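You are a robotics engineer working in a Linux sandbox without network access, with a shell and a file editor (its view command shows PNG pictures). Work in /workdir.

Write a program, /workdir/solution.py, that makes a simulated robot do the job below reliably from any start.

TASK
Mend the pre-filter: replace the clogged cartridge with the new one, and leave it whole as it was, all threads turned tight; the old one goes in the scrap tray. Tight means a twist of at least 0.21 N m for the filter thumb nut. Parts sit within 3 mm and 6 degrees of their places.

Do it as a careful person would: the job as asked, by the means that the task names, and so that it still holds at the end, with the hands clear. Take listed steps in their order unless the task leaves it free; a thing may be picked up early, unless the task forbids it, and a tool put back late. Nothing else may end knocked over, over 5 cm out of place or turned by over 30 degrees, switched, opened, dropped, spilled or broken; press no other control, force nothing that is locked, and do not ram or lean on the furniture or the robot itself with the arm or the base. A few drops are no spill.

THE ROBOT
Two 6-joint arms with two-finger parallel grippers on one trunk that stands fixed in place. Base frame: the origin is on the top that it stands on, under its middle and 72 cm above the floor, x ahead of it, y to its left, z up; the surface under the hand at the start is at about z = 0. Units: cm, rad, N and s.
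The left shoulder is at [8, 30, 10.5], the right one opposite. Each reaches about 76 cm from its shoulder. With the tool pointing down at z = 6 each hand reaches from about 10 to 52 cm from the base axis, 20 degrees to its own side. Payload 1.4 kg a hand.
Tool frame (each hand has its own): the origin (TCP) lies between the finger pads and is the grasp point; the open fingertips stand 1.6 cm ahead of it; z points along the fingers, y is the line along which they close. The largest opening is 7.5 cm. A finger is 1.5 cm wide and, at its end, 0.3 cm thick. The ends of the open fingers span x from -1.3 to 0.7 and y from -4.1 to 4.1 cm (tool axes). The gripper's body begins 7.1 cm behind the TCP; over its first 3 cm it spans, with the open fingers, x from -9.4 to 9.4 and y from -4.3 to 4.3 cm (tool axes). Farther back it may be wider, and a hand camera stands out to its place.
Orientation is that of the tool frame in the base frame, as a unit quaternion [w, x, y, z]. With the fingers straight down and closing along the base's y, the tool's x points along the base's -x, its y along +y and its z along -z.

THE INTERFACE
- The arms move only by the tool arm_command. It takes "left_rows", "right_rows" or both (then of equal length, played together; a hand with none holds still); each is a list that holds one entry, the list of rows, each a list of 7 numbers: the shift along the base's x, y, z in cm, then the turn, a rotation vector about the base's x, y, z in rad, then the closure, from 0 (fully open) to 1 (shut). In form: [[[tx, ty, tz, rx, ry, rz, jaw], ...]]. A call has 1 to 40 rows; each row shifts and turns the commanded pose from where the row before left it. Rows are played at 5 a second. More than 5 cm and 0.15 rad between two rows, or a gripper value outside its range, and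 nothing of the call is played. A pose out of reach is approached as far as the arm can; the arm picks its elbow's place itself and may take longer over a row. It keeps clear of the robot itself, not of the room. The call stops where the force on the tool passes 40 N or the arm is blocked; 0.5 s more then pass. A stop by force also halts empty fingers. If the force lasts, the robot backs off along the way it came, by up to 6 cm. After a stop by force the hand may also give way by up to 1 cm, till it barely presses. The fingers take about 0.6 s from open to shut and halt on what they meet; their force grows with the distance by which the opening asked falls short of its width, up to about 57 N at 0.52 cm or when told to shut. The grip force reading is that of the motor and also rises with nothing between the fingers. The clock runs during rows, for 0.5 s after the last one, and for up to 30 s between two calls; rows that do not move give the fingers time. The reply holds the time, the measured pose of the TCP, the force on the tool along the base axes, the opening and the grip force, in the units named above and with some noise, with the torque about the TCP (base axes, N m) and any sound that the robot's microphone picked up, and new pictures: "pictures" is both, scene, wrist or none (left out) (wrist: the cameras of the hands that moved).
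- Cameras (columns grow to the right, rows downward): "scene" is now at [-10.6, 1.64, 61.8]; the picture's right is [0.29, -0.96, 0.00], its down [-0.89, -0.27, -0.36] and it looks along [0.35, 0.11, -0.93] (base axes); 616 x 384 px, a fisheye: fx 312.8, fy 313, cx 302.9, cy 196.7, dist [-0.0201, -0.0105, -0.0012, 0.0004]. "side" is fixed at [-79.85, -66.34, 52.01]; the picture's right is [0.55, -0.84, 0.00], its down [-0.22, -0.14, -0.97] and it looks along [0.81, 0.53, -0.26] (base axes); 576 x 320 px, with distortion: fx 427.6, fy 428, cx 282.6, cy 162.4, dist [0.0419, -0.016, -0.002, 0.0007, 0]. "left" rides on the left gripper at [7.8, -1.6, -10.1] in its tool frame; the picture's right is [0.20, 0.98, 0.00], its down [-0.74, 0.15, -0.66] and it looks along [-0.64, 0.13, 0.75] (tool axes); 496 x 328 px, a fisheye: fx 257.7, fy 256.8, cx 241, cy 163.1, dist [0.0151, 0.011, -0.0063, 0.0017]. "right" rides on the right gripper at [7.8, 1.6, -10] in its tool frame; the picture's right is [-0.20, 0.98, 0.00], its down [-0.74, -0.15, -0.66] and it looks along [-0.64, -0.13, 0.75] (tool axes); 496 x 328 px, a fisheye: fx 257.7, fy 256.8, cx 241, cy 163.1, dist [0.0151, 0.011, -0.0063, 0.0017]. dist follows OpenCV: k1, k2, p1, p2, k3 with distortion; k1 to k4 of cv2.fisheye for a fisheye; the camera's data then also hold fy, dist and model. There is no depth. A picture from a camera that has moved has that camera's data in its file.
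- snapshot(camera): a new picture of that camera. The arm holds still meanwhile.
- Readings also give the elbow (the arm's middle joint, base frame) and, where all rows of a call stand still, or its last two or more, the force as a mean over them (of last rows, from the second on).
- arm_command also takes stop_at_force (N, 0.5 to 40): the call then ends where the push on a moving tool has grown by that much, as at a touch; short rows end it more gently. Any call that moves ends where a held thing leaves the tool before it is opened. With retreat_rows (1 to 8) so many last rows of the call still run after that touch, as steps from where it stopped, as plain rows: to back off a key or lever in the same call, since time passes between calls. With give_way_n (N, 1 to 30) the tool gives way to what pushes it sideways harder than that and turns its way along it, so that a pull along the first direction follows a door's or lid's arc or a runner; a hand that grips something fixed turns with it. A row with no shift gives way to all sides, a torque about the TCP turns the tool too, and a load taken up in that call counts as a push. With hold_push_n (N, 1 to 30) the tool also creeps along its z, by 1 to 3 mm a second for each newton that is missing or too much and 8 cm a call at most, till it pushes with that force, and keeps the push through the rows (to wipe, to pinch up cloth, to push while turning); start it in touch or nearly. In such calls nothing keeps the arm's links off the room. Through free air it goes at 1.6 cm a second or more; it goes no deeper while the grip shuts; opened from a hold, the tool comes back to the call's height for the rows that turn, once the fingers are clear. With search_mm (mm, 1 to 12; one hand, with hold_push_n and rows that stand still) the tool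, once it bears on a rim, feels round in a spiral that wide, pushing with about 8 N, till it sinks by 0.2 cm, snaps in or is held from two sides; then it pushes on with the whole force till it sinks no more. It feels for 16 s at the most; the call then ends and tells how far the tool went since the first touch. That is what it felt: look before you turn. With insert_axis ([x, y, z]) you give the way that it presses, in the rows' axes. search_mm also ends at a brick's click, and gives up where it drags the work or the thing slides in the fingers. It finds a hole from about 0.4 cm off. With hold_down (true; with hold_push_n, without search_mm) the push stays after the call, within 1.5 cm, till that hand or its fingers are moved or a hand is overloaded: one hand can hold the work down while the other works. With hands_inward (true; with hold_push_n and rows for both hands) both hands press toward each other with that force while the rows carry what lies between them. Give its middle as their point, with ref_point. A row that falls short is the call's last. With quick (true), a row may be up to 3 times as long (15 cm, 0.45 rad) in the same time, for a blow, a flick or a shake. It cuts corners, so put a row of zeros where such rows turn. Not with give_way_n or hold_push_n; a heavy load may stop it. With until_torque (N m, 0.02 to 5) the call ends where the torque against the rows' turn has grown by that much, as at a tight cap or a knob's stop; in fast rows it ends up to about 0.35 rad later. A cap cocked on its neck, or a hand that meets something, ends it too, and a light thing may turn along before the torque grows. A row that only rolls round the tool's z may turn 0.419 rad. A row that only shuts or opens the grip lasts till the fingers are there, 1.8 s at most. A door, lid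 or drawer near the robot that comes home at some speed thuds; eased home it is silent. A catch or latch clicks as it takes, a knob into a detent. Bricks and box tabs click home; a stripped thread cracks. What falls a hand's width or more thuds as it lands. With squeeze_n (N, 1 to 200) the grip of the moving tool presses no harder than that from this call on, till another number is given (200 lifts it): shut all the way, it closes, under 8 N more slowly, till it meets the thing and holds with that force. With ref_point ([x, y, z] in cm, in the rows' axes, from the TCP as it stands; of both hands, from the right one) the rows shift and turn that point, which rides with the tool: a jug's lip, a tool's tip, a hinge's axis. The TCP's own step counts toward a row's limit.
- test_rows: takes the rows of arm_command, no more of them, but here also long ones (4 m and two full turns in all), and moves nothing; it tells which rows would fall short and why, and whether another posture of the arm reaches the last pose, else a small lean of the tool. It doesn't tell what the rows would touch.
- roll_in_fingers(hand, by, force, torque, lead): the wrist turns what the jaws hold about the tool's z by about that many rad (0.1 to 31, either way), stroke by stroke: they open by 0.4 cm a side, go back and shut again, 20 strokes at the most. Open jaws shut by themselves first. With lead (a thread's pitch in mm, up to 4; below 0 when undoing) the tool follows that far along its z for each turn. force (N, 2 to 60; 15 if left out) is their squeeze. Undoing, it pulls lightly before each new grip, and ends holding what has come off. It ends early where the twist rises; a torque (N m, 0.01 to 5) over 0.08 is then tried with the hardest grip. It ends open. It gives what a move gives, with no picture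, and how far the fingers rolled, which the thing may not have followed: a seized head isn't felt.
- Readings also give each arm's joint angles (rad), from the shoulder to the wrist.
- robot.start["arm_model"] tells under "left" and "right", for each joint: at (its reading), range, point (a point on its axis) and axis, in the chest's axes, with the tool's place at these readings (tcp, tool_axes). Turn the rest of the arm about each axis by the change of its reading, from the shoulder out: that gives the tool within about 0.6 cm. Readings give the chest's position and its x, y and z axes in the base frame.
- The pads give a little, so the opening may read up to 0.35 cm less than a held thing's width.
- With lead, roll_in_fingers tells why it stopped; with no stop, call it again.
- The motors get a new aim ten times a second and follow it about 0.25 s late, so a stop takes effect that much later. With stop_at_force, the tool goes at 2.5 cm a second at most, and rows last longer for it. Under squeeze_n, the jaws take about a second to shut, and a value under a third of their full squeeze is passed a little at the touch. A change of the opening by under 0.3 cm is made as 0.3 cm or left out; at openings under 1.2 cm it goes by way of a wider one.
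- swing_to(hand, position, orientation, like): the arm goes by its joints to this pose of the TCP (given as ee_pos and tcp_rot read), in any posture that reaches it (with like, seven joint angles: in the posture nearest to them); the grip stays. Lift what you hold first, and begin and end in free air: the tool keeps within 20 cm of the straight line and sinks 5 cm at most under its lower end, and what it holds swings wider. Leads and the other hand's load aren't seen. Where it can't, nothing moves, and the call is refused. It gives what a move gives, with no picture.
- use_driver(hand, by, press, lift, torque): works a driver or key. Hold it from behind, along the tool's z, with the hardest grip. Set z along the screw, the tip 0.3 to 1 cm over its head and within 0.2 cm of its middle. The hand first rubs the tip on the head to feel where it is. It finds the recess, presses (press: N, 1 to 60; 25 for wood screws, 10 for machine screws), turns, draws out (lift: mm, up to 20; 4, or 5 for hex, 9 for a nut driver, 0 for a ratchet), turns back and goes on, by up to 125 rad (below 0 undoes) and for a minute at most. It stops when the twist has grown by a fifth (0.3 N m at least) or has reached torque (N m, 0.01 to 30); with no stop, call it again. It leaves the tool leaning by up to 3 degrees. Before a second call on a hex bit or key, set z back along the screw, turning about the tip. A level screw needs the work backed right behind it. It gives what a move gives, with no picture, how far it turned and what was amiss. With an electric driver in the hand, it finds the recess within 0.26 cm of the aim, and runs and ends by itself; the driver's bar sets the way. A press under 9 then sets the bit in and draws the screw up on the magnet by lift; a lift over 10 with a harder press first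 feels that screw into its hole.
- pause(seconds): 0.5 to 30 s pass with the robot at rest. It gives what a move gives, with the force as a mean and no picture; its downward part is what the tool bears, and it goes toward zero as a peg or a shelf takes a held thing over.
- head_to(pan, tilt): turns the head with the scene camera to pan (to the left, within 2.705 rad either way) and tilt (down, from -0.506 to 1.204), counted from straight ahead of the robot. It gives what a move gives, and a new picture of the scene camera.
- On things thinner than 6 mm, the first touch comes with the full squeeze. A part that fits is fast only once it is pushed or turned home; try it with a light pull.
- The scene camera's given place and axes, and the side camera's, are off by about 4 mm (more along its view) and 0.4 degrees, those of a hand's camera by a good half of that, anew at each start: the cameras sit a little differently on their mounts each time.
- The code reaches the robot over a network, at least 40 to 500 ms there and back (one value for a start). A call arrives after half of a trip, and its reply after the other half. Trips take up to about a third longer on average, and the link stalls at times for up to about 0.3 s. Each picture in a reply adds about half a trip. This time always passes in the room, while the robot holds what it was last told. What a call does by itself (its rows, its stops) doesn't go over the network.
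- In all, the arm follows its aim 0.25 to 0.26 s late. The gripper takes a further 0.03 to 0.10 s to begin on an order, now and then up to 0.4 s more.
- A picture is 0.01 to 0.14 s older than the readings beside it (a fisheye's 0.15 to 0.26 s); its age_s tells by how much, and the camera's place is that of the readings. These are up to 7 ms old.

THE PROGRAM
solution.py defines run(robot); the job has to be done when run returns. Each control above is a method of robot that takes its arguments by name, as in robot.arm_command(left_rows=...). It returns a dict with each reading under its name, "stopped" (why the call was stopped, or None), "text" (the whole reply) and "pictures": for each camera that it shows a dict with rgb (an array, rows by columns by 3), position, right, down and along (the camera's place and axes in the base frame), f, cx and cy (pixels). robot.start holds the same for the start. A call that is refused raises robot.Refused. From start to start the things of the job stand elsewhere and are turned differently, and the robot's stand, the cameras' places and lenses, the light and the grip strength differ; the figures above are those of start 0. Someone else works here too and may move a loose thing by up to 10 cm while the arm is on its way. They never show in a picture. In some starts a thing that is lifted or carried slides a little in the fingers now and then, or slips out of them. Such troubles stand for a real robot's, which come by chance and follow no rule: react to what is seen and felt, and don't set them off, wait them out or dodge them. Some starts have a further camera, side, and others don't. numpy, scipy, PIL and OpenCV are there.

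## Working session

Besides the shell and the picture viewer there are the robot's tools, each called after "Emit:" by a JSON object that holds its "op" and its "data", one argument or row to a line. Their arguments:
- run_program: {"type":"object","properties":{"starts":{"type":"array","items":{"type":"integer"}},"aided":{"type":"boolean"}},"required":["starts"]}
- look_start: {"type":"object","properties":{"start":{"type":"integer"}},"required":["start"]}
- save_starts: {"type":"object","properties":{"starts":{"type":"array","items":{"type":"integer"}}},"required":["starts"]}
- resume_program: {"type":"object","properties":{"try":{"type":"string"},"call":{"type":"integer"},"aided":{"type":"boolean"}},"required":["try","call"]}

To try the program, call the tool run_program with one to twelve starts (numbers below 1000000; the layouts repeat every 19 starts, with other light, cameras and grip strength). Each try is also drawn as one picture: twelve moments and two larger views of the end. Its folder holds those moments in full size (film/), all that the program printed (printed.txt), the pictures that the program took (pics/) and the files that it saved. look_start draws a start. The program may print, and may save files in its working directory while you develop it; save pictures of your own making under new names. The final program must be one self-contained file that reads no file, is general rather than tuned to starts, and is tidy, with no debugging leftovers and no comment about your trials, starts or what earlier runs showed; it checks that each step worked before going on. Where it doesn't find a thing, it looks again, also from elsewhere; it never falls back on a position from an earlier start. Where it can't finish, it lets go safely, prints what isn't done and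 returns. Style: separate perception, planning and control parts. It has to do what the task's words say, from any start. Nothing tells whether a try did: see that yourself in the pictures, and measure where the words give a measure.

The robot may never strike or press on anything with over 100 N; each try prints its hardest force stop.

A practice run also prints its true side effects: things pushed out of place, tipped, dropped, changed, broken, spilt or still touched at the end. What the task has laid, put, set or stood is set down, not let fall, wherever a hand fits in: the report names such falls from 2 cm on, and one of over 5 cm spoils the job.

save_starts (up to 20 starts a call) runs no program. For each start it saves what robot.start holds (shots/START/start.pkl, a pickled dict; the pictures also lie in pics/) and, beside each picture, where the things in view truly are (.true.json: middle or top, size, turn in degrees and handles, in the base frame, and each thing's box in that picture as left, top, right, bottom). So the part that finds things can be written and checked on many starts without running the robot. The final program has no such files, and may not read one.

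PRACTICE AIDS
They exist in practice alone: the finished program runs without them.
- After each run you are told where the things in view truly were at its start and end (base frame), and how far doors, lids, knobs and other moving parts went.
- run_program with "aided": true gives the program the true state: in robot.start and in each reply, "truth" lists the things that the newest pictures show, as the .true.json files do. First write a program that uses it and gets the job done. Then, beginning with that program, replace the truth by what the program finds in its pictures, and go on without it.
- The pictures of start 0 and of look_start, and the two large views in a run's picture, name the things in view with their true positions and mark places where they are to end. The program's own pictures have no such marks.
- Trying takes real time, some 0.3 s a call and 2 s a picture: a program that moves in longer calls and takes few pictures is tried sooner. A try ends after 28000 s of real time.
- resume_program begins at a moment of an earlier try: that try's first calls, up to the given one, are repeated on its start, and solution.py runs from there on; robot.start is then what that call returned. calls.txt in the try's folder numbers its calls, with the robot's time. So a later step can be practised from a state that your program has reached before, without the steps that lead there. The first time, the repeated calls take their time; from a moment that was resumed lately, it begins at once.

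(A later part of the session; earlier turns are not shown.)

Emit:
{"op": "run_program", "data": {
  "starts": [99,103,104,105,106,107,108,109,110,111,112,113]
}}

```text
start 99: the program ran to its end; ended at 1042 s after 552 calls; force stops 0; side effects: none; picture: runs/036_start99/film.png
truly, at the start (base frame, cm): water filter base middle [24.0, 31.3, 6.6], turned 154.0 degrees; new cartridge middle [12.1, 5.8, 3.5], turned 77.0 degrees; cartridge seal middle [24.0, 31.3, 9.6], turned 154.0 degrees; filter barrel middle [24.0, 31.3, 6.6], turned 154.0 degrees; filter cover middle [24.0, 31.3, 10.3], turned 154.0 degrees; filter thumb nut middle [24.0, 31.3, 11.7], turned 154.0 degrees; rod cap middle [24.0, 31.3, 13.3], turned 154.0 degrees; clogged cartridge middle [24.0, 31.3, 6.0], turned 154.0 degrees; scrap tray top [9.5, 50.0, 0.4], turned 90.0 degrees; blue cartridge tray middle [12.1, 5.8, 1.1], turned 77.0 degrees; scrap tray middle [9.5, 50.0, 1.3], turned 90.0 degrees
truly, at the end (base frame, cm): water filter base middle [24.0, 31.3, 6.6], turned 154.0 degrees; new cartridge middle [23.8, 31.3, 6.0], turned 161.0 degrees; cartridge seal middle [24.0, 31.3, 9.6], turned 157.0 degrees; filter barrel middle [24.0, 31.3, 6.6], turned 152.0 degrees; filter cover middle [23.9, 31.2, 10.3], turned 148.0 degrees; filter thumb nut middle [24.0, 31.3, 11.7], turned -143.0 degrees; rod cap middle [24.0, 31.3, 13.3], turned 155.0 degrees; clogged cartridge middle [9.3, 49.3, 3.4], turned -123.0 degrees; scrap tray top [9.5, 50.0, 0.4], turned 90.0 degrees; scrap tray middle [9.5, 50.0, 1.3], turned 90.0 degrees; water filter leaflet middle [-14.7, 31.6, 13.3], turned 82.0 degrees
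Trying again: the part slipped out of the fingers.
The thumb nut is tightened to 0.32 N m.
The filter is whole and tight, with the new cartridge in it.

start 103: the program ran to its end; ended at 922 s after 526 calls; force stops 0; side effects: none; picture: runs/036_start103/film.png
truly, at the start (base frame, cm): water filter base middle [15.7, 12.7, 6.6], turned -52.0 degrees; new cartridge middle [20.2, 29.4, 3.5], turned -91.0 degrees; cartridge seal middle [15.7, 12.7, 9.6], turned -52.0 degrees; filter barrel middle [15.7, 12.7, 6.6], turned -52.0 degrees; filter cover middle [15.7, 12.7, 10.3], turned -52.0 degrees; filter thumb nut middle [15.7, 12.7, 11.7], turned -52.0 degrees; rod cap middle [15.7, 12.7, 13.3], turned -52.0 degrees; clogged cartridge middle [15.7, 12.7, 6.0], turned -52.0 degrees; scrap tray top [20.5, -20.0, 0.4], turned -90.0 degrees; blue cartridge tray middle [20.2, 29.4, 1.1], turned -91.0 degrees; scrap tray middle [20.5, -20.0, 1.3], turned -90.0 degrees; water filter leaflet middle [44.2, 0.4, 13.3], turned -107.0 degrees; flat batteries drawer middle [67.7, 18.8, 30.4], slid to 0.0 (shut 0.0, open 9.0); spare pegs drawer middle [67.7, 9.6, 30.4], slid to 0.0 (shut 0.0, open 9.0); odds and ends drawer middle [67.7, -8.8, 30.4], slid to 0.0 (shut 0.0, open 9.0); coat buttons drawer middle [67.7, 18.8, 37.0], slid to 0.0 (shut 0.0, open 9.0)
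truly, at the end (base frame, cm): water filter base middle [15.6, 12.7, 6.6], turned -52.0 degrees; new cartridge middle [15.7, 12.7, 6.0], turned 141.0 degrees; cartridge seal middle [15.6, 12.7, 9.6], turned -36.0 degrees; filter barrel middle [15.7, 12.8, 6.6], turned -50.0 degrees; filter cover middle [15.7, 12.8, 10.3], turned -56.0 degrees; filter thumb nut middle [15.6, 12.7, 11.7], turned -11.0 degrees; rod cap middle [15.6, 12.7, 13.3], turned -49.0 degrees; clogged cartridge middle [19.8, -18.5, 3.4], turned -61.0 degrees; blue cartridge tray middle [20.2, 29.4, 1.1], turned -91.0 degrees; scrap tray middle [20.5, -20.0, 1.3], turned -90.0 degrees
truly, parts that move: flat batteries drawer slides from 0 (shut) to 90 (open) mm: 0 at the start, 0 to 0 on the way, 0 at the end; spare pegs drawer slides from 0 (shut) to 90 (open) mm: 0 at the start, 0 to 0 on the way, 0 at the end; odds and ends drawer slides from 0 (shut) to 90 (open) mm: 0 at the start, 0 to 0 on the way, 0 at the end; coat buttons drawer slides from 0 (shut) to 90 (open) mm: 0 at the start, 0 to 0 on the way, 0 at the end; spare batteries drawer slides from 0 (shut) to 90 (open) mm: 0 at the start, 0 to 0 on the way, 0 at the end
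The thumb nut is tightened to 0.31 N m.
The filter is whole and tight, with the new cartridge in it.

start 104: the program ran to its end; ended at 884 s after 505 calls; force stops 0; side effects: none; picture: runs/036_start104/film.png
truly, at the start (base frame, cm): water filter base middle [15.4, 13.5, 6.6], turned -53.0 degrees; new cartridge middle [19.6, 39.1, 3.5], turned -100.0 degrees; filter barrel middle [15.4, 13.5, 6.6], turned -53.0 degrees; filter cover middle [15.4, 13.5, 10.3], turned -53.0 degrees; filter thumb nut middle [15.4, 13.5, 11.7], turned -53.0 degrees; rod cap middle [15.4, 13.5, 13.3], turned -53.0 degrees; clogged cartridge middle [15.4, 13.5, 6.0], turned -53.0 degrees; scrap tray top [21.6, -9.1, 0.4], turned -84.0 degrees; blue cartridge tray middle [19.6, 39.1, 1.1], turned -100.0 degrees; water filter leaflet middle [48.1, 6.7, 13.3], turned -71.0 degrees; scrap tray middle [21.6, -9.1, 1.3], turned -84.0 degrees; toothbrush station base middle [20.5, 33.0, -18.0], turned -90.0 degrees; massager frame middle [22.5, -24.0, -16.2], turned -90.0 degrees; flat batteries drawer middle [67.7, 28.8, 30.4], slid to 0.0 (shut 0.0, open 9.0); spare pegs drawer middle [67.7, 19.6, 30.4], slid to 0.0 (shut 0.0, open 9.0); lantern base middle [21.5, 3.0, -17.8], turned -90.0 degrees
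truly, at the end (base frame, cm): water filter base middle [15.4, 13.5, 6.6], turned -53.0 degrees; new cartridge middle [15.5, 13.5, 6.0], turned 120.0 degrees; filter barrel middle [15.3, 13.6, 6.6], turned -53.0 degrees; filter cover middle [15.4, 13.5, 10.3], turned -52.0 degrees; filter thumb nut middle [15.4, 13.5, 11.7], turned 5.0 degrees; rod cap middle [15.4, 13.5, 13.3], turned -50.0 degrees; clogged cartridge middle [20.9, -8.1, 3.4], turned -61.0 degrees; scrap tray top [21.6, -9.1, 0.4], turned -84.0 degrees; blue cartridge tray middle [19.6, 39.1, 1.1], turned -100.0 degrees; weighted airer foot middle [21.5, 61.0, -17.4], turned -90.0 degrees; toothbrush station base middle [20.5, 33.0, -18.0], turned -90.0 degrees
truly, parts that move: flat batteries drawer slides from 0 (shut) to 90 (open) mm: 0 at the start, 0 to 0 on the way, 0 at the end; spare pegs drawer slides from 0 (shut) to 90 (open) mm: 0 at the start, 0 to 0 on the way, 0 at the end; coat buttons drawer slides from 0 (shut) to 90 (open) mm: 0 at the start, 0 to 0 on the way, 0 at the end
The thumb nut is tightened to 0.32 N m.
The filter is whole and tight, with the new cartridge in it.

start 105: the program ran to its end; ended at 950 s after 547 calls; force stops 0; side effects: none; picture: runs/036_start105/film.png
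truly, at the start (base frame, cm): water filter base middle [15.0, 17.7, 6.6], turned -21.0 degrees; new cartridge middle [17.8, 44.0, 3.5], turned -71.0 degrees; cartridge seal middle [15.0, 17.7, 9.6], turned -21.0 degrees; filter barrel middle [15.0, 17.7, 6.6], turned -21.0 degrees; filter cover middle [15.0, 17.7, 10.3], turned -21.0 degrees; filter thumb nut middle [15.0, 17.7, 11.7], turned -21.0 degrees; rod cap middle [15.0, 17.7, 13.3], turned -21.0 degrees; clogged cartridge middle [15.0, 17.7, 6.0], turned -21.0 degrees; scrap tray top [20.5, 0.0, 0.4], turned -90.0 degrees; water filter leaflet middle [41.8, 23.3, 13.3], turned -81.0 degrees; blue cartridge tray middle [17.8, 44.0, 1.1], turned -71.0 degrees; scrap tray middle [20.5, 0.0, 1.3], turned -90.0 degrees; spare pegs drawer middle [67.7, 29.6, 30.4], slid to 0.0 (shut 0.0, open 9.0); rubber bands drawer middle [67.7, 20.4, 30.4], slid to 0.0 (shut 0.0, open 9.0); flat batteries drawer middle [67.7, 38.8, 30.4], slid to 0.0 (shut 0.0, open 9.0); tap washers drawer middle [67.7, 29.6, 37.0], slid to 0.0 (shut 0.0, open 9.0)
truly, at the end (base frame, cm): water filter base middle [15.0, 17.7, 6.6], turned -21.0 degrees; new cartridge middle [15.0, 17.6, 6.0], turned 165.0 degrees; cartridge seal middle [15.0, 17.7, 9.6], turned -26.0 degrees; filter barrel middle [15.0, 17.7, 6.6], turned -16.0 degrees; filter cover middle [15.1, 17.7, 10.3], turned -25.0 degrees; filter thumb nut middle [15.0, 17.7, 11.7], turned 134.0 degrees; rod cap middle [15.0, 17.7, 13.3], turned -22.0 degrees; clogged cartridge middle [19.9, 0.9, 3.4], turned -57.0 degrees; scrap tray top [20.5, 0.0, 0.4], turned -90.0 degrees; blue cartridge tray middle [17.8, 44.0, 1.1], turned -71.0 degrees; water filter leaflet middle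 [41.8, 23.3, 13.3], turned -81.0 degrees
truly, parts that move: spare pegs drawer slides from 0 (shut) to 90 (open) mm: 0 at the start, 0 to 0 on the way, 0 at the end; rubber bands drawer slides from 0 (shut) to 90 (open) mm: 0 at the start, 0 to 0 on the way, 0 at the end; flat batteries drawer slides from 0 (shut) to 90 (open) mm: 0 at the start, 0 to 0 on the way, 0 at the end; tap washers drawer slides from 0 (shut) to 90 (open) mm: 0 at the start, 0 to 0 on the way, 0 at the end
The thumb nut is tightened to 0.30 N m.
The filter is whole and tight, with the new cartridge in it.

start 106: the simulator could not run this start; take another

start 107: the program ran to its end; ended at 1120 s after 557 calls; force stops 0; side effects: none; picture: runs/036_start107/film.png
truly, at the start (base frame, cm): water filter base middle [19.6, 11.3, 6.6], turned -74.0 degrees; new cartridge middle [19.9, 30.2, 3.5], turned -92.0 degrees; cartridge seal middle [19.6, 11.3, 9.6], turned -74.0 degrees; filter barrel middle [19.6, 11.3, 6.6], turned -74.0 degrees; filter cover middle [19.6, 11.3, 10.3], turned -74.0 degrees; filter thumb nut middle [19.6, 11.3, 11.7], turned -74.0 degrees; rod cap middle [19.6, 11.3, 13.3], turned -74.0 degrees; clogged cartridge middle [19.6, 11.3, 6.0], turned -74.0 degrees; scrap tray top [20.5, -20.0, 0.4], turned -90.0 degrees; blue cartridge tray middle [19.9, 30.2, 1.1], turned -92.0 degrees; scrap tray middle [20.5, -20.0, 1.3], turned -90.0 degrees; water filter leaflet middle [41.1, 4.8, 13.3], turned -92.0 degrees; odds and ends drawer middle [67.7, -8.8, 30.4], slid to 0.0 (shut 0.0, open 9.0); rechargeable battery middle [66.3, -10.5, 38.1], turned 90.0 degrees; rechargeable battery middle [64.2, -7.1, 38.1], turned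 90.0 degrees; spare batteries drawer middle [67.7, -8.8, 37.0], slid to 0.0 (shut 0.0, open 9.0)
truly, at the end (base frame, cm): water filter base middle [19.6, 11.3, 6.6], turned -74.0 degrees; new cartridge middle [19.6, 11.3, 6.0], turned 146.0 degrees; filter barrel middle [19.5, 11.3, 6.6], turned -70.0 degrees; filter cover middle [19.5, 11.3, 10.3], turned -76.0 degrees; filter thumb nut middle [19.6, 11.3, 11.7], turned -21.0 degrees; rod cap middle [19.6, 11.3, 13.3], turned -75.0 degrees; clogged cartridge middle [19.7, -18.9, 3.4], turned -96.0 degrees; scrap tray top [20.5, -20.0, 0.4], turned -90.0 degrees; blue cartridge tray middle [19.8, 30.2, 1.1], turned -92.0 degrees; scrap tray middle [20.5, -20.0, 1.3], turned -90.0 degrees
truly, parts that move: odds and ends drawer slides from 0 (shut) to 90 (open) mm: 0 at the start, 0 to 0 on the way, 0 at the end; spare batteries drawer slides from 0 (shut) to 90 (open) mm: 0 at the start, 0 to 0 on the way, 0 at the end; flat batteries drawer slides from 0 (shut) to 90 (open) mm: 0 at the start, 0 to 0 on the way, 0 at the end
The thumb nut is tightened to 0.30 N m.
The filter is whole and tight, with the new cartridge in it.

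start 108: the program ran to its end; ended at 1209 s after 606 calls; force stops 0; side effects: none; picture: runs/036_start108/film.png
truly, at the start (base frame, cm): water filter base middle [16.0, 5.7, 6.6], turned -77.0 degrees; new cartridge middle [18.8, 24.6, 3.5], turned -93.0 degrees; filter barrel middle [16.0, 5.7, 6.6], turned -77.0 degrees; filter cover middle [16.0, 5.7, 10.3], turned -77.0 degrees; filter thumb nut middle [16.0, 5.7, 11.7], turned -77.0 degrees; rod cap middle [16.0, 5.7, 13.3], turned -77.0 degrees; clogged cartridge middle [16.0, 5.7, 6.0], turned -77.0 degrees; scrap tray top [20.5, -20.0, 0.4], turned -90.0 degrees; blue cartridge tray middle [18.8, 24.6, 1.1], turned -93.0 degrees; scrap tray middle [20.5, -20.0, 1.3], turned -90.0 degrees; water filter leaflet middle [44.1, -0.7, 13.3], turned -78.0 degrees; white linen tray middle [49.5, -34.0, -18.2], turned -90.0 degrees; flat batteries drawer middle [67.7, 18.8, 30.4], slid to 0.0 (shut 0.0, open 9.0); spare pegs drawer middle [67.7, 9.6, 30.4], slid to 0.0 (shut 0.0, open 9.0); odds and ends drawer middle [67.7, -8.8, 30.4], slid to 0.0 (shut 0.0, open 9.0); coat buttons drawer middle [67.7, 18.8, 37.0], slid to 0.0 (shut 0.0, open 9.0)
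truly, at the end (base frame, cm): water filter base middle [16.0, 5.7, 6.6], turned -77.0 degrees; new cartridge middle [16.0, 5.6, 6.0], turned 151.0 degrees; filter barrel middle [15.9, 5.7, 6.6], turned -80.0 degrees; filter cover middle [16.0, 5.6, 10.3], turned -72.0 degrees; filter thumb nut middle [16.0, 5.7, 11.7], turned -22.0 degrees; rod cap middle [16.0, 5.7, 13.3], turned -78.0 degrees; clogged cartridge middle [19.8, -18.7, 3.4], turned -85.0 degrees; scrap tray top [20.5, -20.0, 0.4], turned -90.0 degrees; blue cartridge tray middle [18.8, 24.6, 1.1], turned -93.0 degrees; scrap tray middle [20.5, -20.0, 1.3], turned -90.0 degrees
truly, parts that move: flat batteries drawer slides from 0 (shut) to 90 (open) mm: 0 at the start, 0 to 0 on the way, 0 at the end; spare pegs drawer slides from 0 (shut) to 90 (open) mm: 0 at the start, 0 to 0 on the way, 0 at the end; odds and ends drawer slides from 0 (shut) to 90 (open) mm: 0 at the start, 0 to 0 on the way, 0 at the end; coat buttons drawer slides from 0 (shut) to 90 (open) mm: 0 at the start, 0 to 0 on the way, 0 at the end; spare batteries drawer slides from 0 (shut) to 90 (open) mm: 0 at the start, 0 to 0 on the way, 0 at the end
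The thumb nut is tightened to 0.31 N m.
The filter is whole and tight, with the new cartridge in it.

start 109: the program ran to its end; ended at 949 s after 531 calls; force stops 0; side effects: none; picture: runs/036_start109/film.png
truly, at the start (base frame, cm): water filter base middle [13.1, 10.6, 6.6], turned -21.0 degrees; new cartridge middle [14.7, 40.3, 3.5], turned -88.0 degrees; filter barrel middle [13.1, 10.6, 6.6], turned -21.0 degrees; filter cover middle [13.1, 10.6, 10.3], turned -21.0 degrees; filter thumb nut middle [13.1, 10.6, 11.7], turned -21.0 degrees; rod cap middle [13.1, 10.6, 13.3], turned -21.0 degrees; clogged cartridge middle [13.1, 10.6, 6.0], turned -21.0 degrees; scrap tray top [15.5, -10.0, 0.4], turned -90.0 degrees; blue cartridge tray middle [14.7, 40.3, 1.1], turned -88.0 degrees; water filter leaflet middle [42.8, 8.7, 13.3], turned -80.0 degrees; scrap tray middle [15.5, -10.0, 1.3], turned -90.0 degrees; flat batteries drawer middle [62.7, 28.8, 30.4], slid to 0.0 (shut 0.0, open 9.0); spare pegs drawer middle [62.7, 19.6, 30.4], slid to 0.0 (shut 0.0, open 9.0); coat buttons drawer middle [62.7, 28.8, 37.0], slid to 0.0 (shut 0.0, open 9.0); tap washers drawer middle [62.7, 19.6, 37.0], slid to 0.0 (shut 0.0, open 9.0); rubber bands drawer middle [62.7, 10.4, 30.4], slid to 0.0 (shut 0.0, open 9.0)
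truly, at the end (base frame, cm): water filter base middle [13.1, 10.6, 6.6], turned -21.0 degrees; new cartridge middle [13.1, 10.6, 6.0], turned 86.0 degrees; filter barrel middle [13.1, 10.6, 6.6], turned -23.0 degrees; filter cover middle [13.1, 10.6, 10.3], turned -27.0 degrees; filter thumb nut middle [13.1, 10.6, 11.7], turned 35.0 degrees; rod cap middle [13.1, 10.6, 13.3], turned -19.0 degrees; clogged cartridge middle [15.0, -8.8, 3.4], turned -28.0 degrees; scrap tray top [15.5, -10.0, 0.4], turned -90.0 degrees; blue cartridge tray middle [14.7, 40.3, 1.1], turned -88.0 degrees; scrap tray middle [15.5, -10.0, 1.3], turned -90.0 degrees
truly, parts that move: flat batteries drawer slides from 0 (shut) to 90 (open) mm: 0 at the start, 0 to 0 on the way, 0 at the end; spare pegs drawer slides from 0 (shut) to 90 (open) mm: 0 at the start, 0 to 0 on the way, 0 at the end; coat buttons drawer slides from 0 (shut) to 90 (open) mm: 0 at the start, 0 to 0 on the way, 0 at the end; tap washers drawer slides from 0 (shut) to 90 (open) mm: 0 at the start, 0 to 0 on the way, 0 at the end; rubber bands drawer slides from 0 (shut) to 90 (open) mm: 0 at the start, 0 to 0 on the way, 0 at the end; odds and ends drawer slides from 0 (shut) to 90 (open) mm: 0 at the start, 0 to 0 on the way, 0 at the end
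The thumb nut is tightened to 0.31 N m.
The filter is whole and tight, with the new cartridge in it.

start 110: the program ran to its end; ended at 1169 s after 647 calls; force stops 0; side effects: none; picture: runs/036_start110/film.png
truly, at the start (base frame, cm): water filter base middle [17.0, -8.5, 6.6], turned -74.0 degrees; new cartridge middle [20.5, 25.0, 3.5], turned -90.0 degrees; filter barrel middle [17.0, -8.5, 6.6], turned -74.0 degrees; filter cover middle [17.0, -8.5, 10.3], turned -74.0 degrees; filter thumb nut middle [17.0, -8.5, 11.7], turned -74.0 degrees; rod cap middle [17.0, -8.5, 13.3], turned -74.0 degrees; clogged cartridge middle [17.0, -8.5, 6.0], turned -74.0 degrees; scrap tray top [21.9, -24.4, 0.4], turned -87.0 degrees; scrap tray middle [21.9, -24.4, 1.3], turned -87.0 degrees; blue cartridge tray middle [20.5, 25.0, 1.1], turned -90.0 degrees; water filter leaflet middle [44.8, -5.1, 13.3], turned -91.0 degrees; flat batteries drawer middle [67.7, 13.8, 30.4], slid to 0.0 (shut 0.0, open 9.0); coat buttons drawer middle [67.7, 13.8, 37.0], slid to 0.0 (shut 0.0, open 9.0); spare pegs drawer middle [67.7, 4.6, 30.4], slid to 0.0 (shut 0.0, open 9.0); odds and ends drawer middle [67.7, -13.8, 30.4], slid to 0.0 (shut 0.0, open 9.0); tap washers drawer middle [67.7, 4.6, 37.0], slid to 0.0 (shut 0.0, open 9.0)
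truly, at the end (base frame, cm): water filter base middle [17.0, -8.5, 6.6], turned -74.0 degrees; new cartridge middle [17.1, -8.4, 6.0], turned -95.0 degrees; filter barrel middle [17.0, -8.5, 6.6], turned -75.0 degrees; filter cover middle [17.0, -8.5, 10.3], turned -85.0 degrees; filter thumb nut middle [17.0, -8.5, 11.7], turned -37.0 degrees; rod cap middle [17.0, -8.5, 13.3], turned -81.0 degrees; clogged cartridge middle [20.7, -26.5, 3.4], turned -63.0 degrees; scrap tray top [21.9, -24.4, 0.4], turned -87.0 degrees; blue cartridge tray middle [20.4, 24.8, 1.1], turned -90.0 degrees; scrap tray middle [21.9, -24.4, 1.3], turned -87.0 degrees
truly, parts that move: flat batteries drawer slides from 0 (shut) to 90 (open) mm: 0 at the start, 0 to 0 on the way, 0 at the end; coat buttons drawer slides from 0 (shut) to 90 (open) mm: 0 at the start, 0 to 0 on the way, 0 at the end; spare pegs drawer slides from 0 (shut) to 90 (open) mm: 0 at the start, 0 to 0 on the way, 0 at the end; odds and ends drawer slides from 0 (shut) to 90 (open) mm: 0 at the start, 0 to 0 on the way, 0 at the end; tap washers drawer slides from 0 (shut) to 90 (open) mm: 0 at the start, 0 to 0 on the way, 0 at the end; spare batteries drawer slides from 0 (shut) to 90 (open) mm: 0 at the start, 0 to 0 on the way, 0 at the end
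Trying again: something is in the way of the barrel.
The thumb nut is tightened to 0.31 N m.
The filter is whole and tight, with the new cartridge in it.

start 111: the program ran to its end; ended at 975 s after 538 calls; force stops 0; side effects: none; picture: runs/036_start111/film.png
truly, at the start (base frame, cm): water filter base middle [17.3, 2.4, 6.6], turned -62.0 degrees; new cartridge middle [19.7, 25.1, 3.5], turned -93.0 degrees; filter barrel middle [17.3, 2.4, 6.6], turned -62.0 degrees; filter cover middle [17.3, 2.4, 10.3], turned -62.0 degrees; filter thumb nut middle [17.3, 2.4, 11.7], turned -62.0 degrees; rod cap middle [17.3, 2.4, 13.3], turned -62.0 degrees; clogged cartridge middle [17.3, 2.4, 6.0], turned -62.0 degrees; scrap tray top [23.2, -24.4, 0.4], turned -86.0 degrees; scrap tray middle [23.2, -24.4, 1.3], turned -86.0 degrees; blue cartridge tray middle [19.7, 25.1, 1.1], turned -93.0 degrees; water filter leaflet middle [46.1, -3.3, 13.3], turned -78.0 degrees; odds and ends drawer middle [67.7, -13.8, 30.4], slid to 0.0 (shut 0.0, open 9.0); flat batteries drawer middle [67.7, 13.8, 30.4], slid to 0.0 (shut 0.0, open 9.0); spare batteries drawer middle [67.7, -13.8, 37.0], slid to 0.0 (shut 0.0, open 9.0); coat buttons drawer middle [67.7, 13.8, 37.0], slid to 0.0 (shut 0.0, open 9.0); rubber bands drawer middle [67.7, -4.6, 30.4], slid to 0.0 (shut 0.0, open 9.0)
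truly, at the end (base frame, cm): water filter base middle [17.3, 2.4, 6.6], turned -62.0 degrees; new cartridge middle [17.3, 2.3, 6.0], turned 150.0 degrees; filter barrel middle [17.2, 2.4, 6.6], turned -64.0 degrees; filter cover middle [17.3, 2.3, 10.3], turned -70.0 degrees; filter thumb nut middle [17.3, 2.4, 11.7], turned -1.0 degrees; rod cap middle [17.3, 2.4, 13.3], turned -60.0 degrees; clogged cartridge middle [22.4, -23.2, 3.4], turned -66.0 degrees; scrap tray top [23.2, -24.4, 0.4], turned -86.0 degrees; blue cartridge tray middle [19.7, 25.1, 1.1], turned -93.0 degrees; scrap tray middle [23.2, -24.4, 1.3], turned -86.0 degrees
truly, parts that move: odds and ends drawer slides from 0 (shut) to 90 (open) mm: 0 at the start, 0 to 0 on the way, 0 at the end; flat batteries drawer slides from 0 (shut) to 90 (open) mm: 0 at the start, 0 to 0 on the way, 0 at the end; spare batteries drawer slides from 0 (shut) to 90 (open) mm: 0 at the start, 0 to 0 on the way, 0 at the end; coat buttons drawer slides from 0 (shut) to 90 (open) mm: 0 at the start, 0 to 0 on the way, 0 at the end; rubber bands drawer slides from 0 (shut) to 90 (open) mm: 0 at the start, 0 to 0 on the way, 0 at the end; hose washers drawer slides from 0 (shut) to 90 (open) mm: 0 at the start, 0 to 0 on the way, 0 at the end
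The thumb nut is tightened to 0.31 N m.
The filter is whole and tight, with the new cartridge in it.

start 112: the program ran to its end; ended at 1005 s after 514 calls; force stops 0; side effects: none; picture: runs/036_start112/film.png
truly, at the start (base frame, cm): water filter base middle [18.7, 2.7, 6.6], turned -75.0 degrees; new cartridge middle [20.5, 30.0, 3.5], turned -90.0 degrees; filter barrel middle [18.7, 2.7, 6.6], turned -75.0 degrees; filter cover middle [18.7, 2.7, 10.3], turned -75.0 degrees; filter thumb nut middle [18.7, 2.7, 11.7], turned -75.0 degrees; rod cap middle [18.7, 2.7, 13.3], turned -75.0 degrees; clogged cartridge middle [18.7, 2.7, 6.0], turned -75.0 degrees; scrap tray top [20.5, -20.0, 0.4], turned -90.0 degrees; blue cartridge tray middle [20.5, 30.0, 1.1], turned -90.0 degrees; scrap tray middle [20.5, -20.0, 1.3], turned -90.0 degrees; water filter leaflet middle [44.6, 1.2, 13.3], turned -94.0 degrees; flat batteries drawer middle [67.7, 18.8, 30.4], slid to 0.0 (shut 0.0, open 9.0); odds and ends drawer middle [67.7, -8.8, 30.4], slid to 0.0 (shut 0.0, open 9.0); spare pegs drawer middle [67.7, 9.6, 30.4], slid to 0.0 (shut 0.0, open 9.0); coat buttons drawer middle [67.7, 18.8, 37.0], slid to 0.0 (shut 0.0, open 9.0); spare batteries drawer middle [67.7, -8.8, 37.0], slid to 0.0 (shut 0.0, open 9.0)
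truly, at the end (base frame, cm): water filter base middle [18.7, 2.7, 6.6], turned -76.0 degrees; new cartridge middle [18.8, 2.6, 6.0], turned 137.0 degrees; filter barrel middle [18.6, 2.6, 6.6], turned -78.0 degrees; filter cover middle [18.6, 2.6, 10.3], turned -79.0 degrees; filter thumb nut middle [18.7, 2.7, 11.7], turned -28.0 degrees; rod cap middle [18.7, 2.7, 13.3], turned -76.0 degrees; clogged cartridge middle [19.7, -18.8, 3.4], turned -86.0 degrees; scrap tray top [20.5, -20.0, 0.4], turned -90.0 degrees; blue cartridge tray middle [20.4, 30.0, 1.1], turned -90.0 degrees; scrap tray middle [20.5, -20.0, 1.3], turned -90.0 degrees
truly, parts that move: flat batteries drawer slides from 0 (shut) to 90 (open) mm: 0 at the start, 0 to 0 on the way, 0 at the end; odds and ends drawer slides from 0 (shut) to 90 (open) mm: 0 at the start, 0 to 0 on the way, 0 at the end; spare pegs drawer slides from 0 (shut) to 90 (open) mm: 0 at the start, 0 to 0 on the way, 0 at the end; coat buttons drawer slides from 0 (shut) to 90 (open) mm: 0 at the start, 0 to 0 on the way, 0 at the end; spare batteries drawer slides from 0 (shut) to 90 (open) mm: 0 at the start, 0 to 0 on the way, 0 at the end; rubber bands drawer slides from 0 (shut) to 90 (open) mm: 0 at the start, 0 to 0 on the way, 0 at the end
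The thumb nut is tightened to 0.31 N m.
The filter is whole and tight, with the new cartridge in it.

start 113: the program ran to its end; ended at 1222 s after 571 calls; force stops 0; side effects: none; picture: runs/036_start113/film.png
truly, at the start (base frame, cm): water filter base middle [13.2, 10.5, 6.6], turned -106.0 degrees; new cartridge middle [20.5, 30.0, 3.5], turned -90.0 degrees; filter barrel middle [13.2, 10.5, 6.6], turned -106.0 degrees; filter cover middle [13.2, 10.5, 10.3], turned -106.0 degrees; filter thumb nut middle [13.2, 10.5, 11.7], turned -106.0 degrees; rod cap middle [13.2, 10.5, 13.3], turned -106.0 degrees; clogged cartridge middle [13.2, 10.5, 6.0], turned -106.0 degrees; scrap tray top [25.5, -21.6, 0.4], turned -88.0 degrees; scrap tray middle [25.5, -21.6, 1.3], turned -88.0 degrees; blue cartridge tray middle [20.5, 30.0, 1.1], turned -90.0 degrees; water filter leaflet middle [46.9, -1.1, 13.3], turned -87.0 degrees; flat batteries drawer middle [67.7, 18.8, 30.4], slid to 0.0 (shut 0.0, open 9.0); massager frame middle [22.5, -34.0, -16.2], turned -90.0 degrees; toothbrush station base middle [20.5, 23.0, -18.0], turned -90.0 degrees; spare pegs drawer middle [67.7, 9.6, 30.4], slid to 0.0 (shut 0.0, open 9.0); odds and ends drawer middle [67.7, -8.8, 30.4], slid to 0.0 (shut 0.0, open 9.0)
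truly, at the end (base frame, cm): water filter base middle [13.2, 10.5, 6.6], turned -106.0 degrees; new cartridge middle [13.2, 10.4, 6.0], turned 131.0 degrees; filter barrel middle [13.1, 10.5, 6.6], turned -108.0 degrees; filter cover middle [13.1, 10.5, 10.3], turned -110.0 degrees; filter thumb nut middle [13.2, 10.5, 11.7], turned -40.0 degrees; rod cap middle [13.2, 10.5, 13.3], turned -106.0 degrees; clogged cartridge middle [24.7, -20.6, 3.4], turned -105.0 degrees; scrap tray top [25.5, -21.6, 0.4], turned -88.0 degrees; blue cartridge tray middle [20.5, 30.0, 1.1], turned -90.0 degrees; scrap tray middle [25.5, -21.6, 1.3], turned -88.0 degrees; massager frame middle [22.5, -34.0, -16.2], turned -90.0 degrees
truly, parts that move: flat batteries drawer slides from 0 (shut) to 90 (open) mm: 0 at the start, 0 to 0 on the way, 0 at the end; spare pegs drawer slides from 0 (shut) to 90 (open) mm: 0 at the start, 0 to 0 on the way, 0 at the end; odds and ends drawer slides from 0 (shut) to 90 (open) mm: 0 at the start, 0 to 0 on the way, 0 at the end; spare batteries drawer slides from 0 (shut) to 90 (open) mm: 0 at the start, 0 to 0 on the way, 0 at the end
The thumb nut is tightened to 0.31 N m.
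The filter is whole and tight, with the new cartridge in it.
```

```bash
cd /workdir && cmp solution.py dev/data/sol_036_final.py && echo same && wc -l solution.py && ls && ls -d */036* 2>/dev/null | head -30
```

```text
same
2095 solution.py
dev
pics
runs
shots
solution.py
src
start0
tmp
runs/036_start103
runs/036_start104
runs/036_start105
runs/036_start107
runs/036_start108
runs/036_start109
runs/036_start110
runs/036_start111
runs/036_start112
runs/036_start113
runs/036_start99
```

```bash
cd /workdir && ls runs/036_start99 runs/036_start99/film && for d in runs/036_*; do echo "== $d"; cat $d/printed.txt; done
```

```text
runs/036_start99:
calls.txt
film
film.png
pics
printed.txt
solution.py

runs/036_start99/film:
00_0s.png
01_40s.png
02_73s.png
03_116s.png
04_165s.png
05_260s.png
06_337s.png
07_497s.png
08_582s.png
09_719s.png
10_843s.png
11_1042s.png
== runs/036_start103
The thumb nut is tightened to 0.31 N m.
The filter is whole and tight, with the new cartridge in it.
== runs/036_start104
The thumb nut is tightened to 0.32 N m.
The filter is whole and tight, with the new cartridge in it.
== runs/036_start105
The thumb nut is tightened to 0.30 N m.
The filter is whole and tight, with the new cartridge in it.
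== runs/036_start107
The thumb nut is tightened to 0.30 N m.
The filter is whole and tight, with the new cartridge in it.
== runs/036_start108
The thumb nut is tightened to 0.31 N m.
The filter is whole and tight, with the new cartridge in it.
== runs/036_start109
The thumb nut is tightened to 0.31 N m.
The filter is whole and tight, with the new cartridge in it.
== runs/036_start110
Trying again: something is in the way of the barrel.
The thumb nut is tightened to 0.31 N m.
The filter is whole and tight, with the new cartridge in it.
== runs/036_start111
The thumb nut is tightened to 0.31 N m.
The filter is whole and tight, with the new cartridge in it.
== runs/036_start112
The thumb nut is tightened to 0.31 N m.
The filter is whole and tight, with the new cartridge in it.
== runs/036_start113
The thumb nut is tightened to 0.31 N m.
The filter is whole and tight, with the new cartridge in it.
== runs/036_start99
Trying again: the part slipped out of the fingers.
The thumb nut is tightened to 0.32 N m.
The filter is whole and tight, with the new cartridge in it.
```

View /workdir/runs/036_start99/film.png

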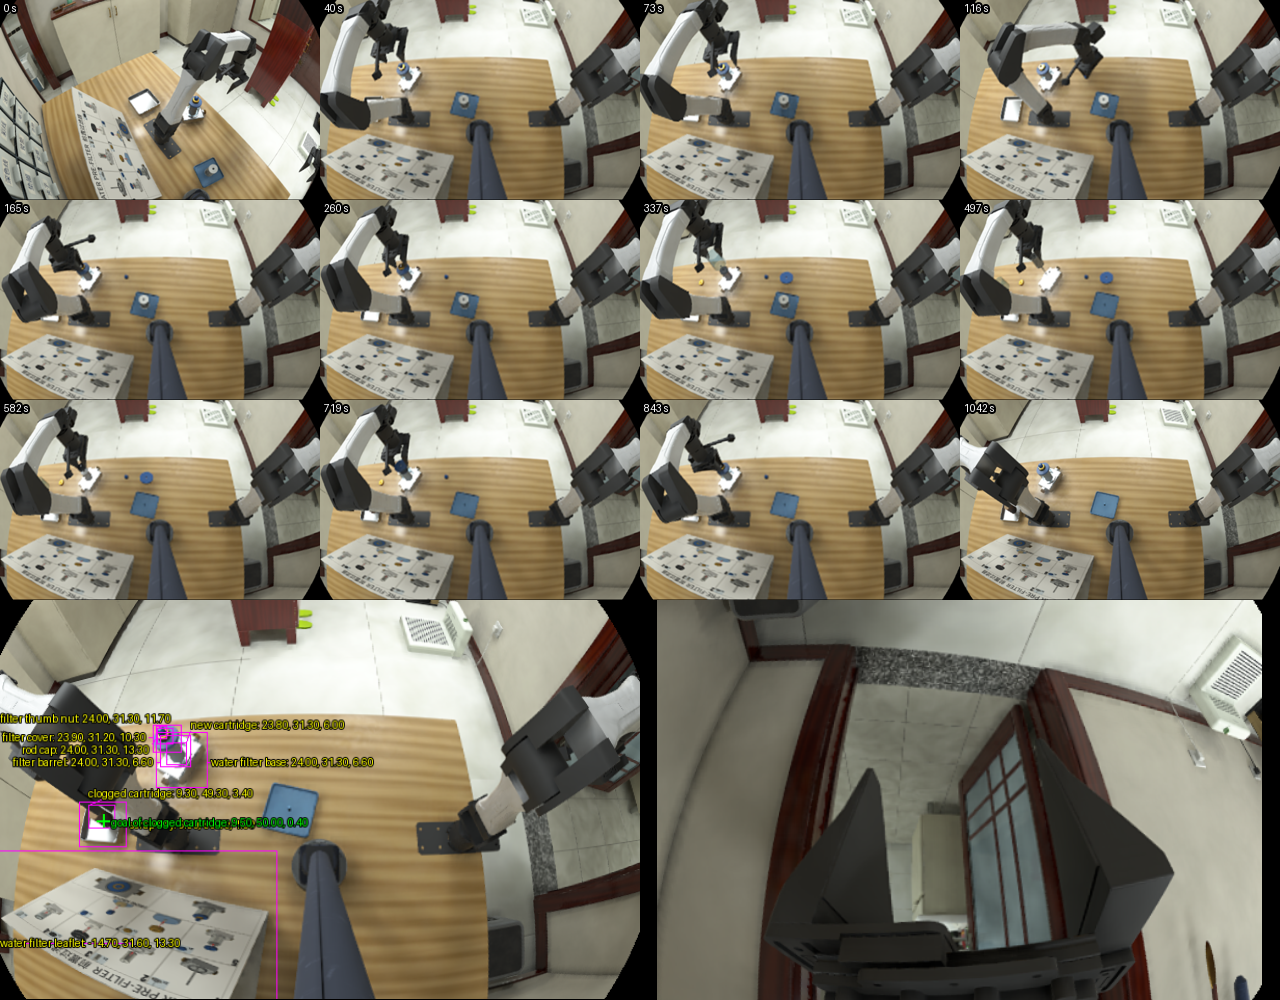

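View /workdir/runs/036_start110/film.png

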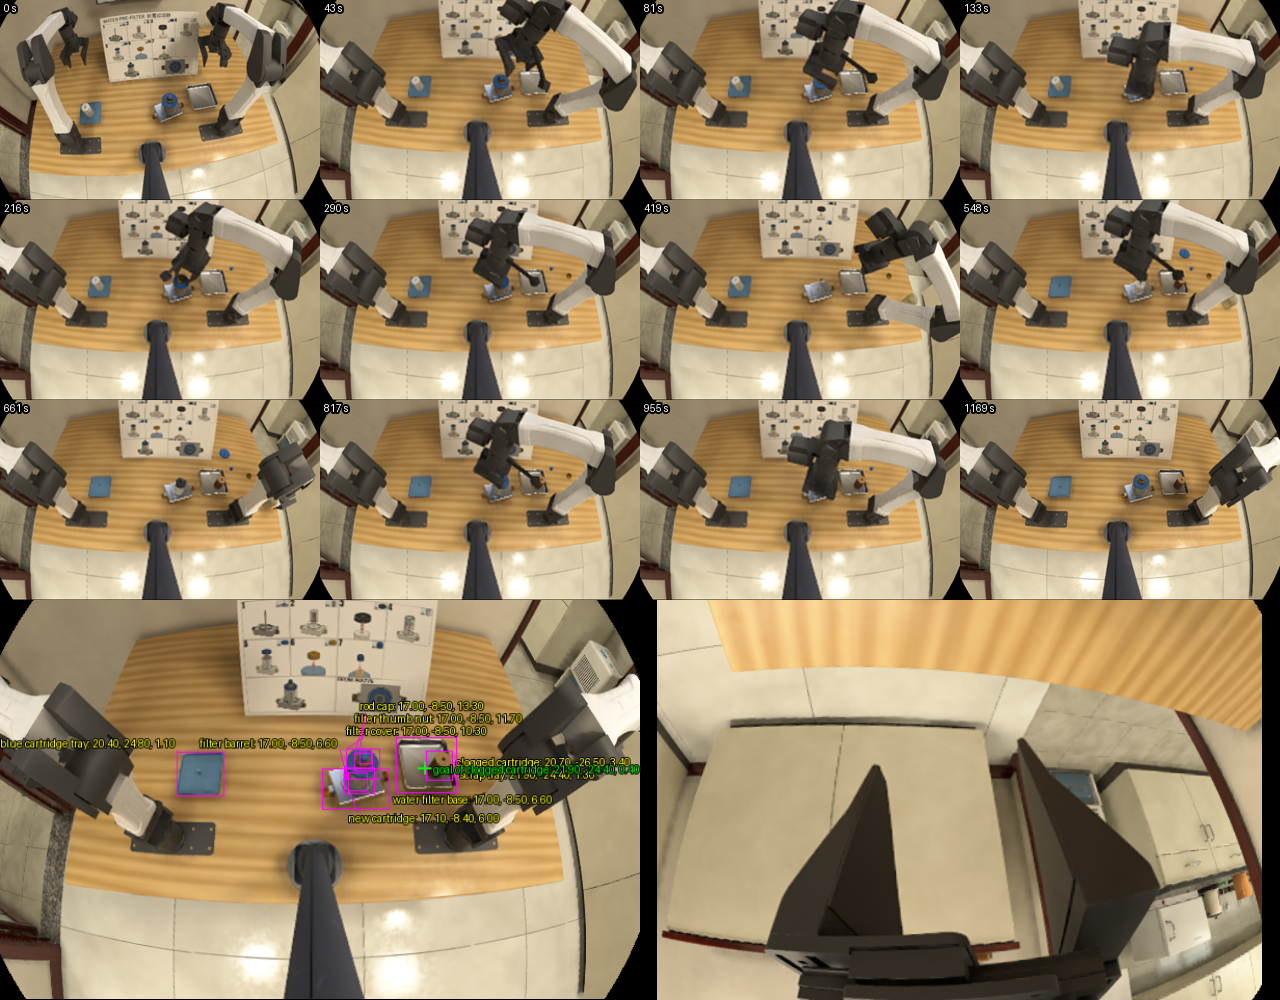

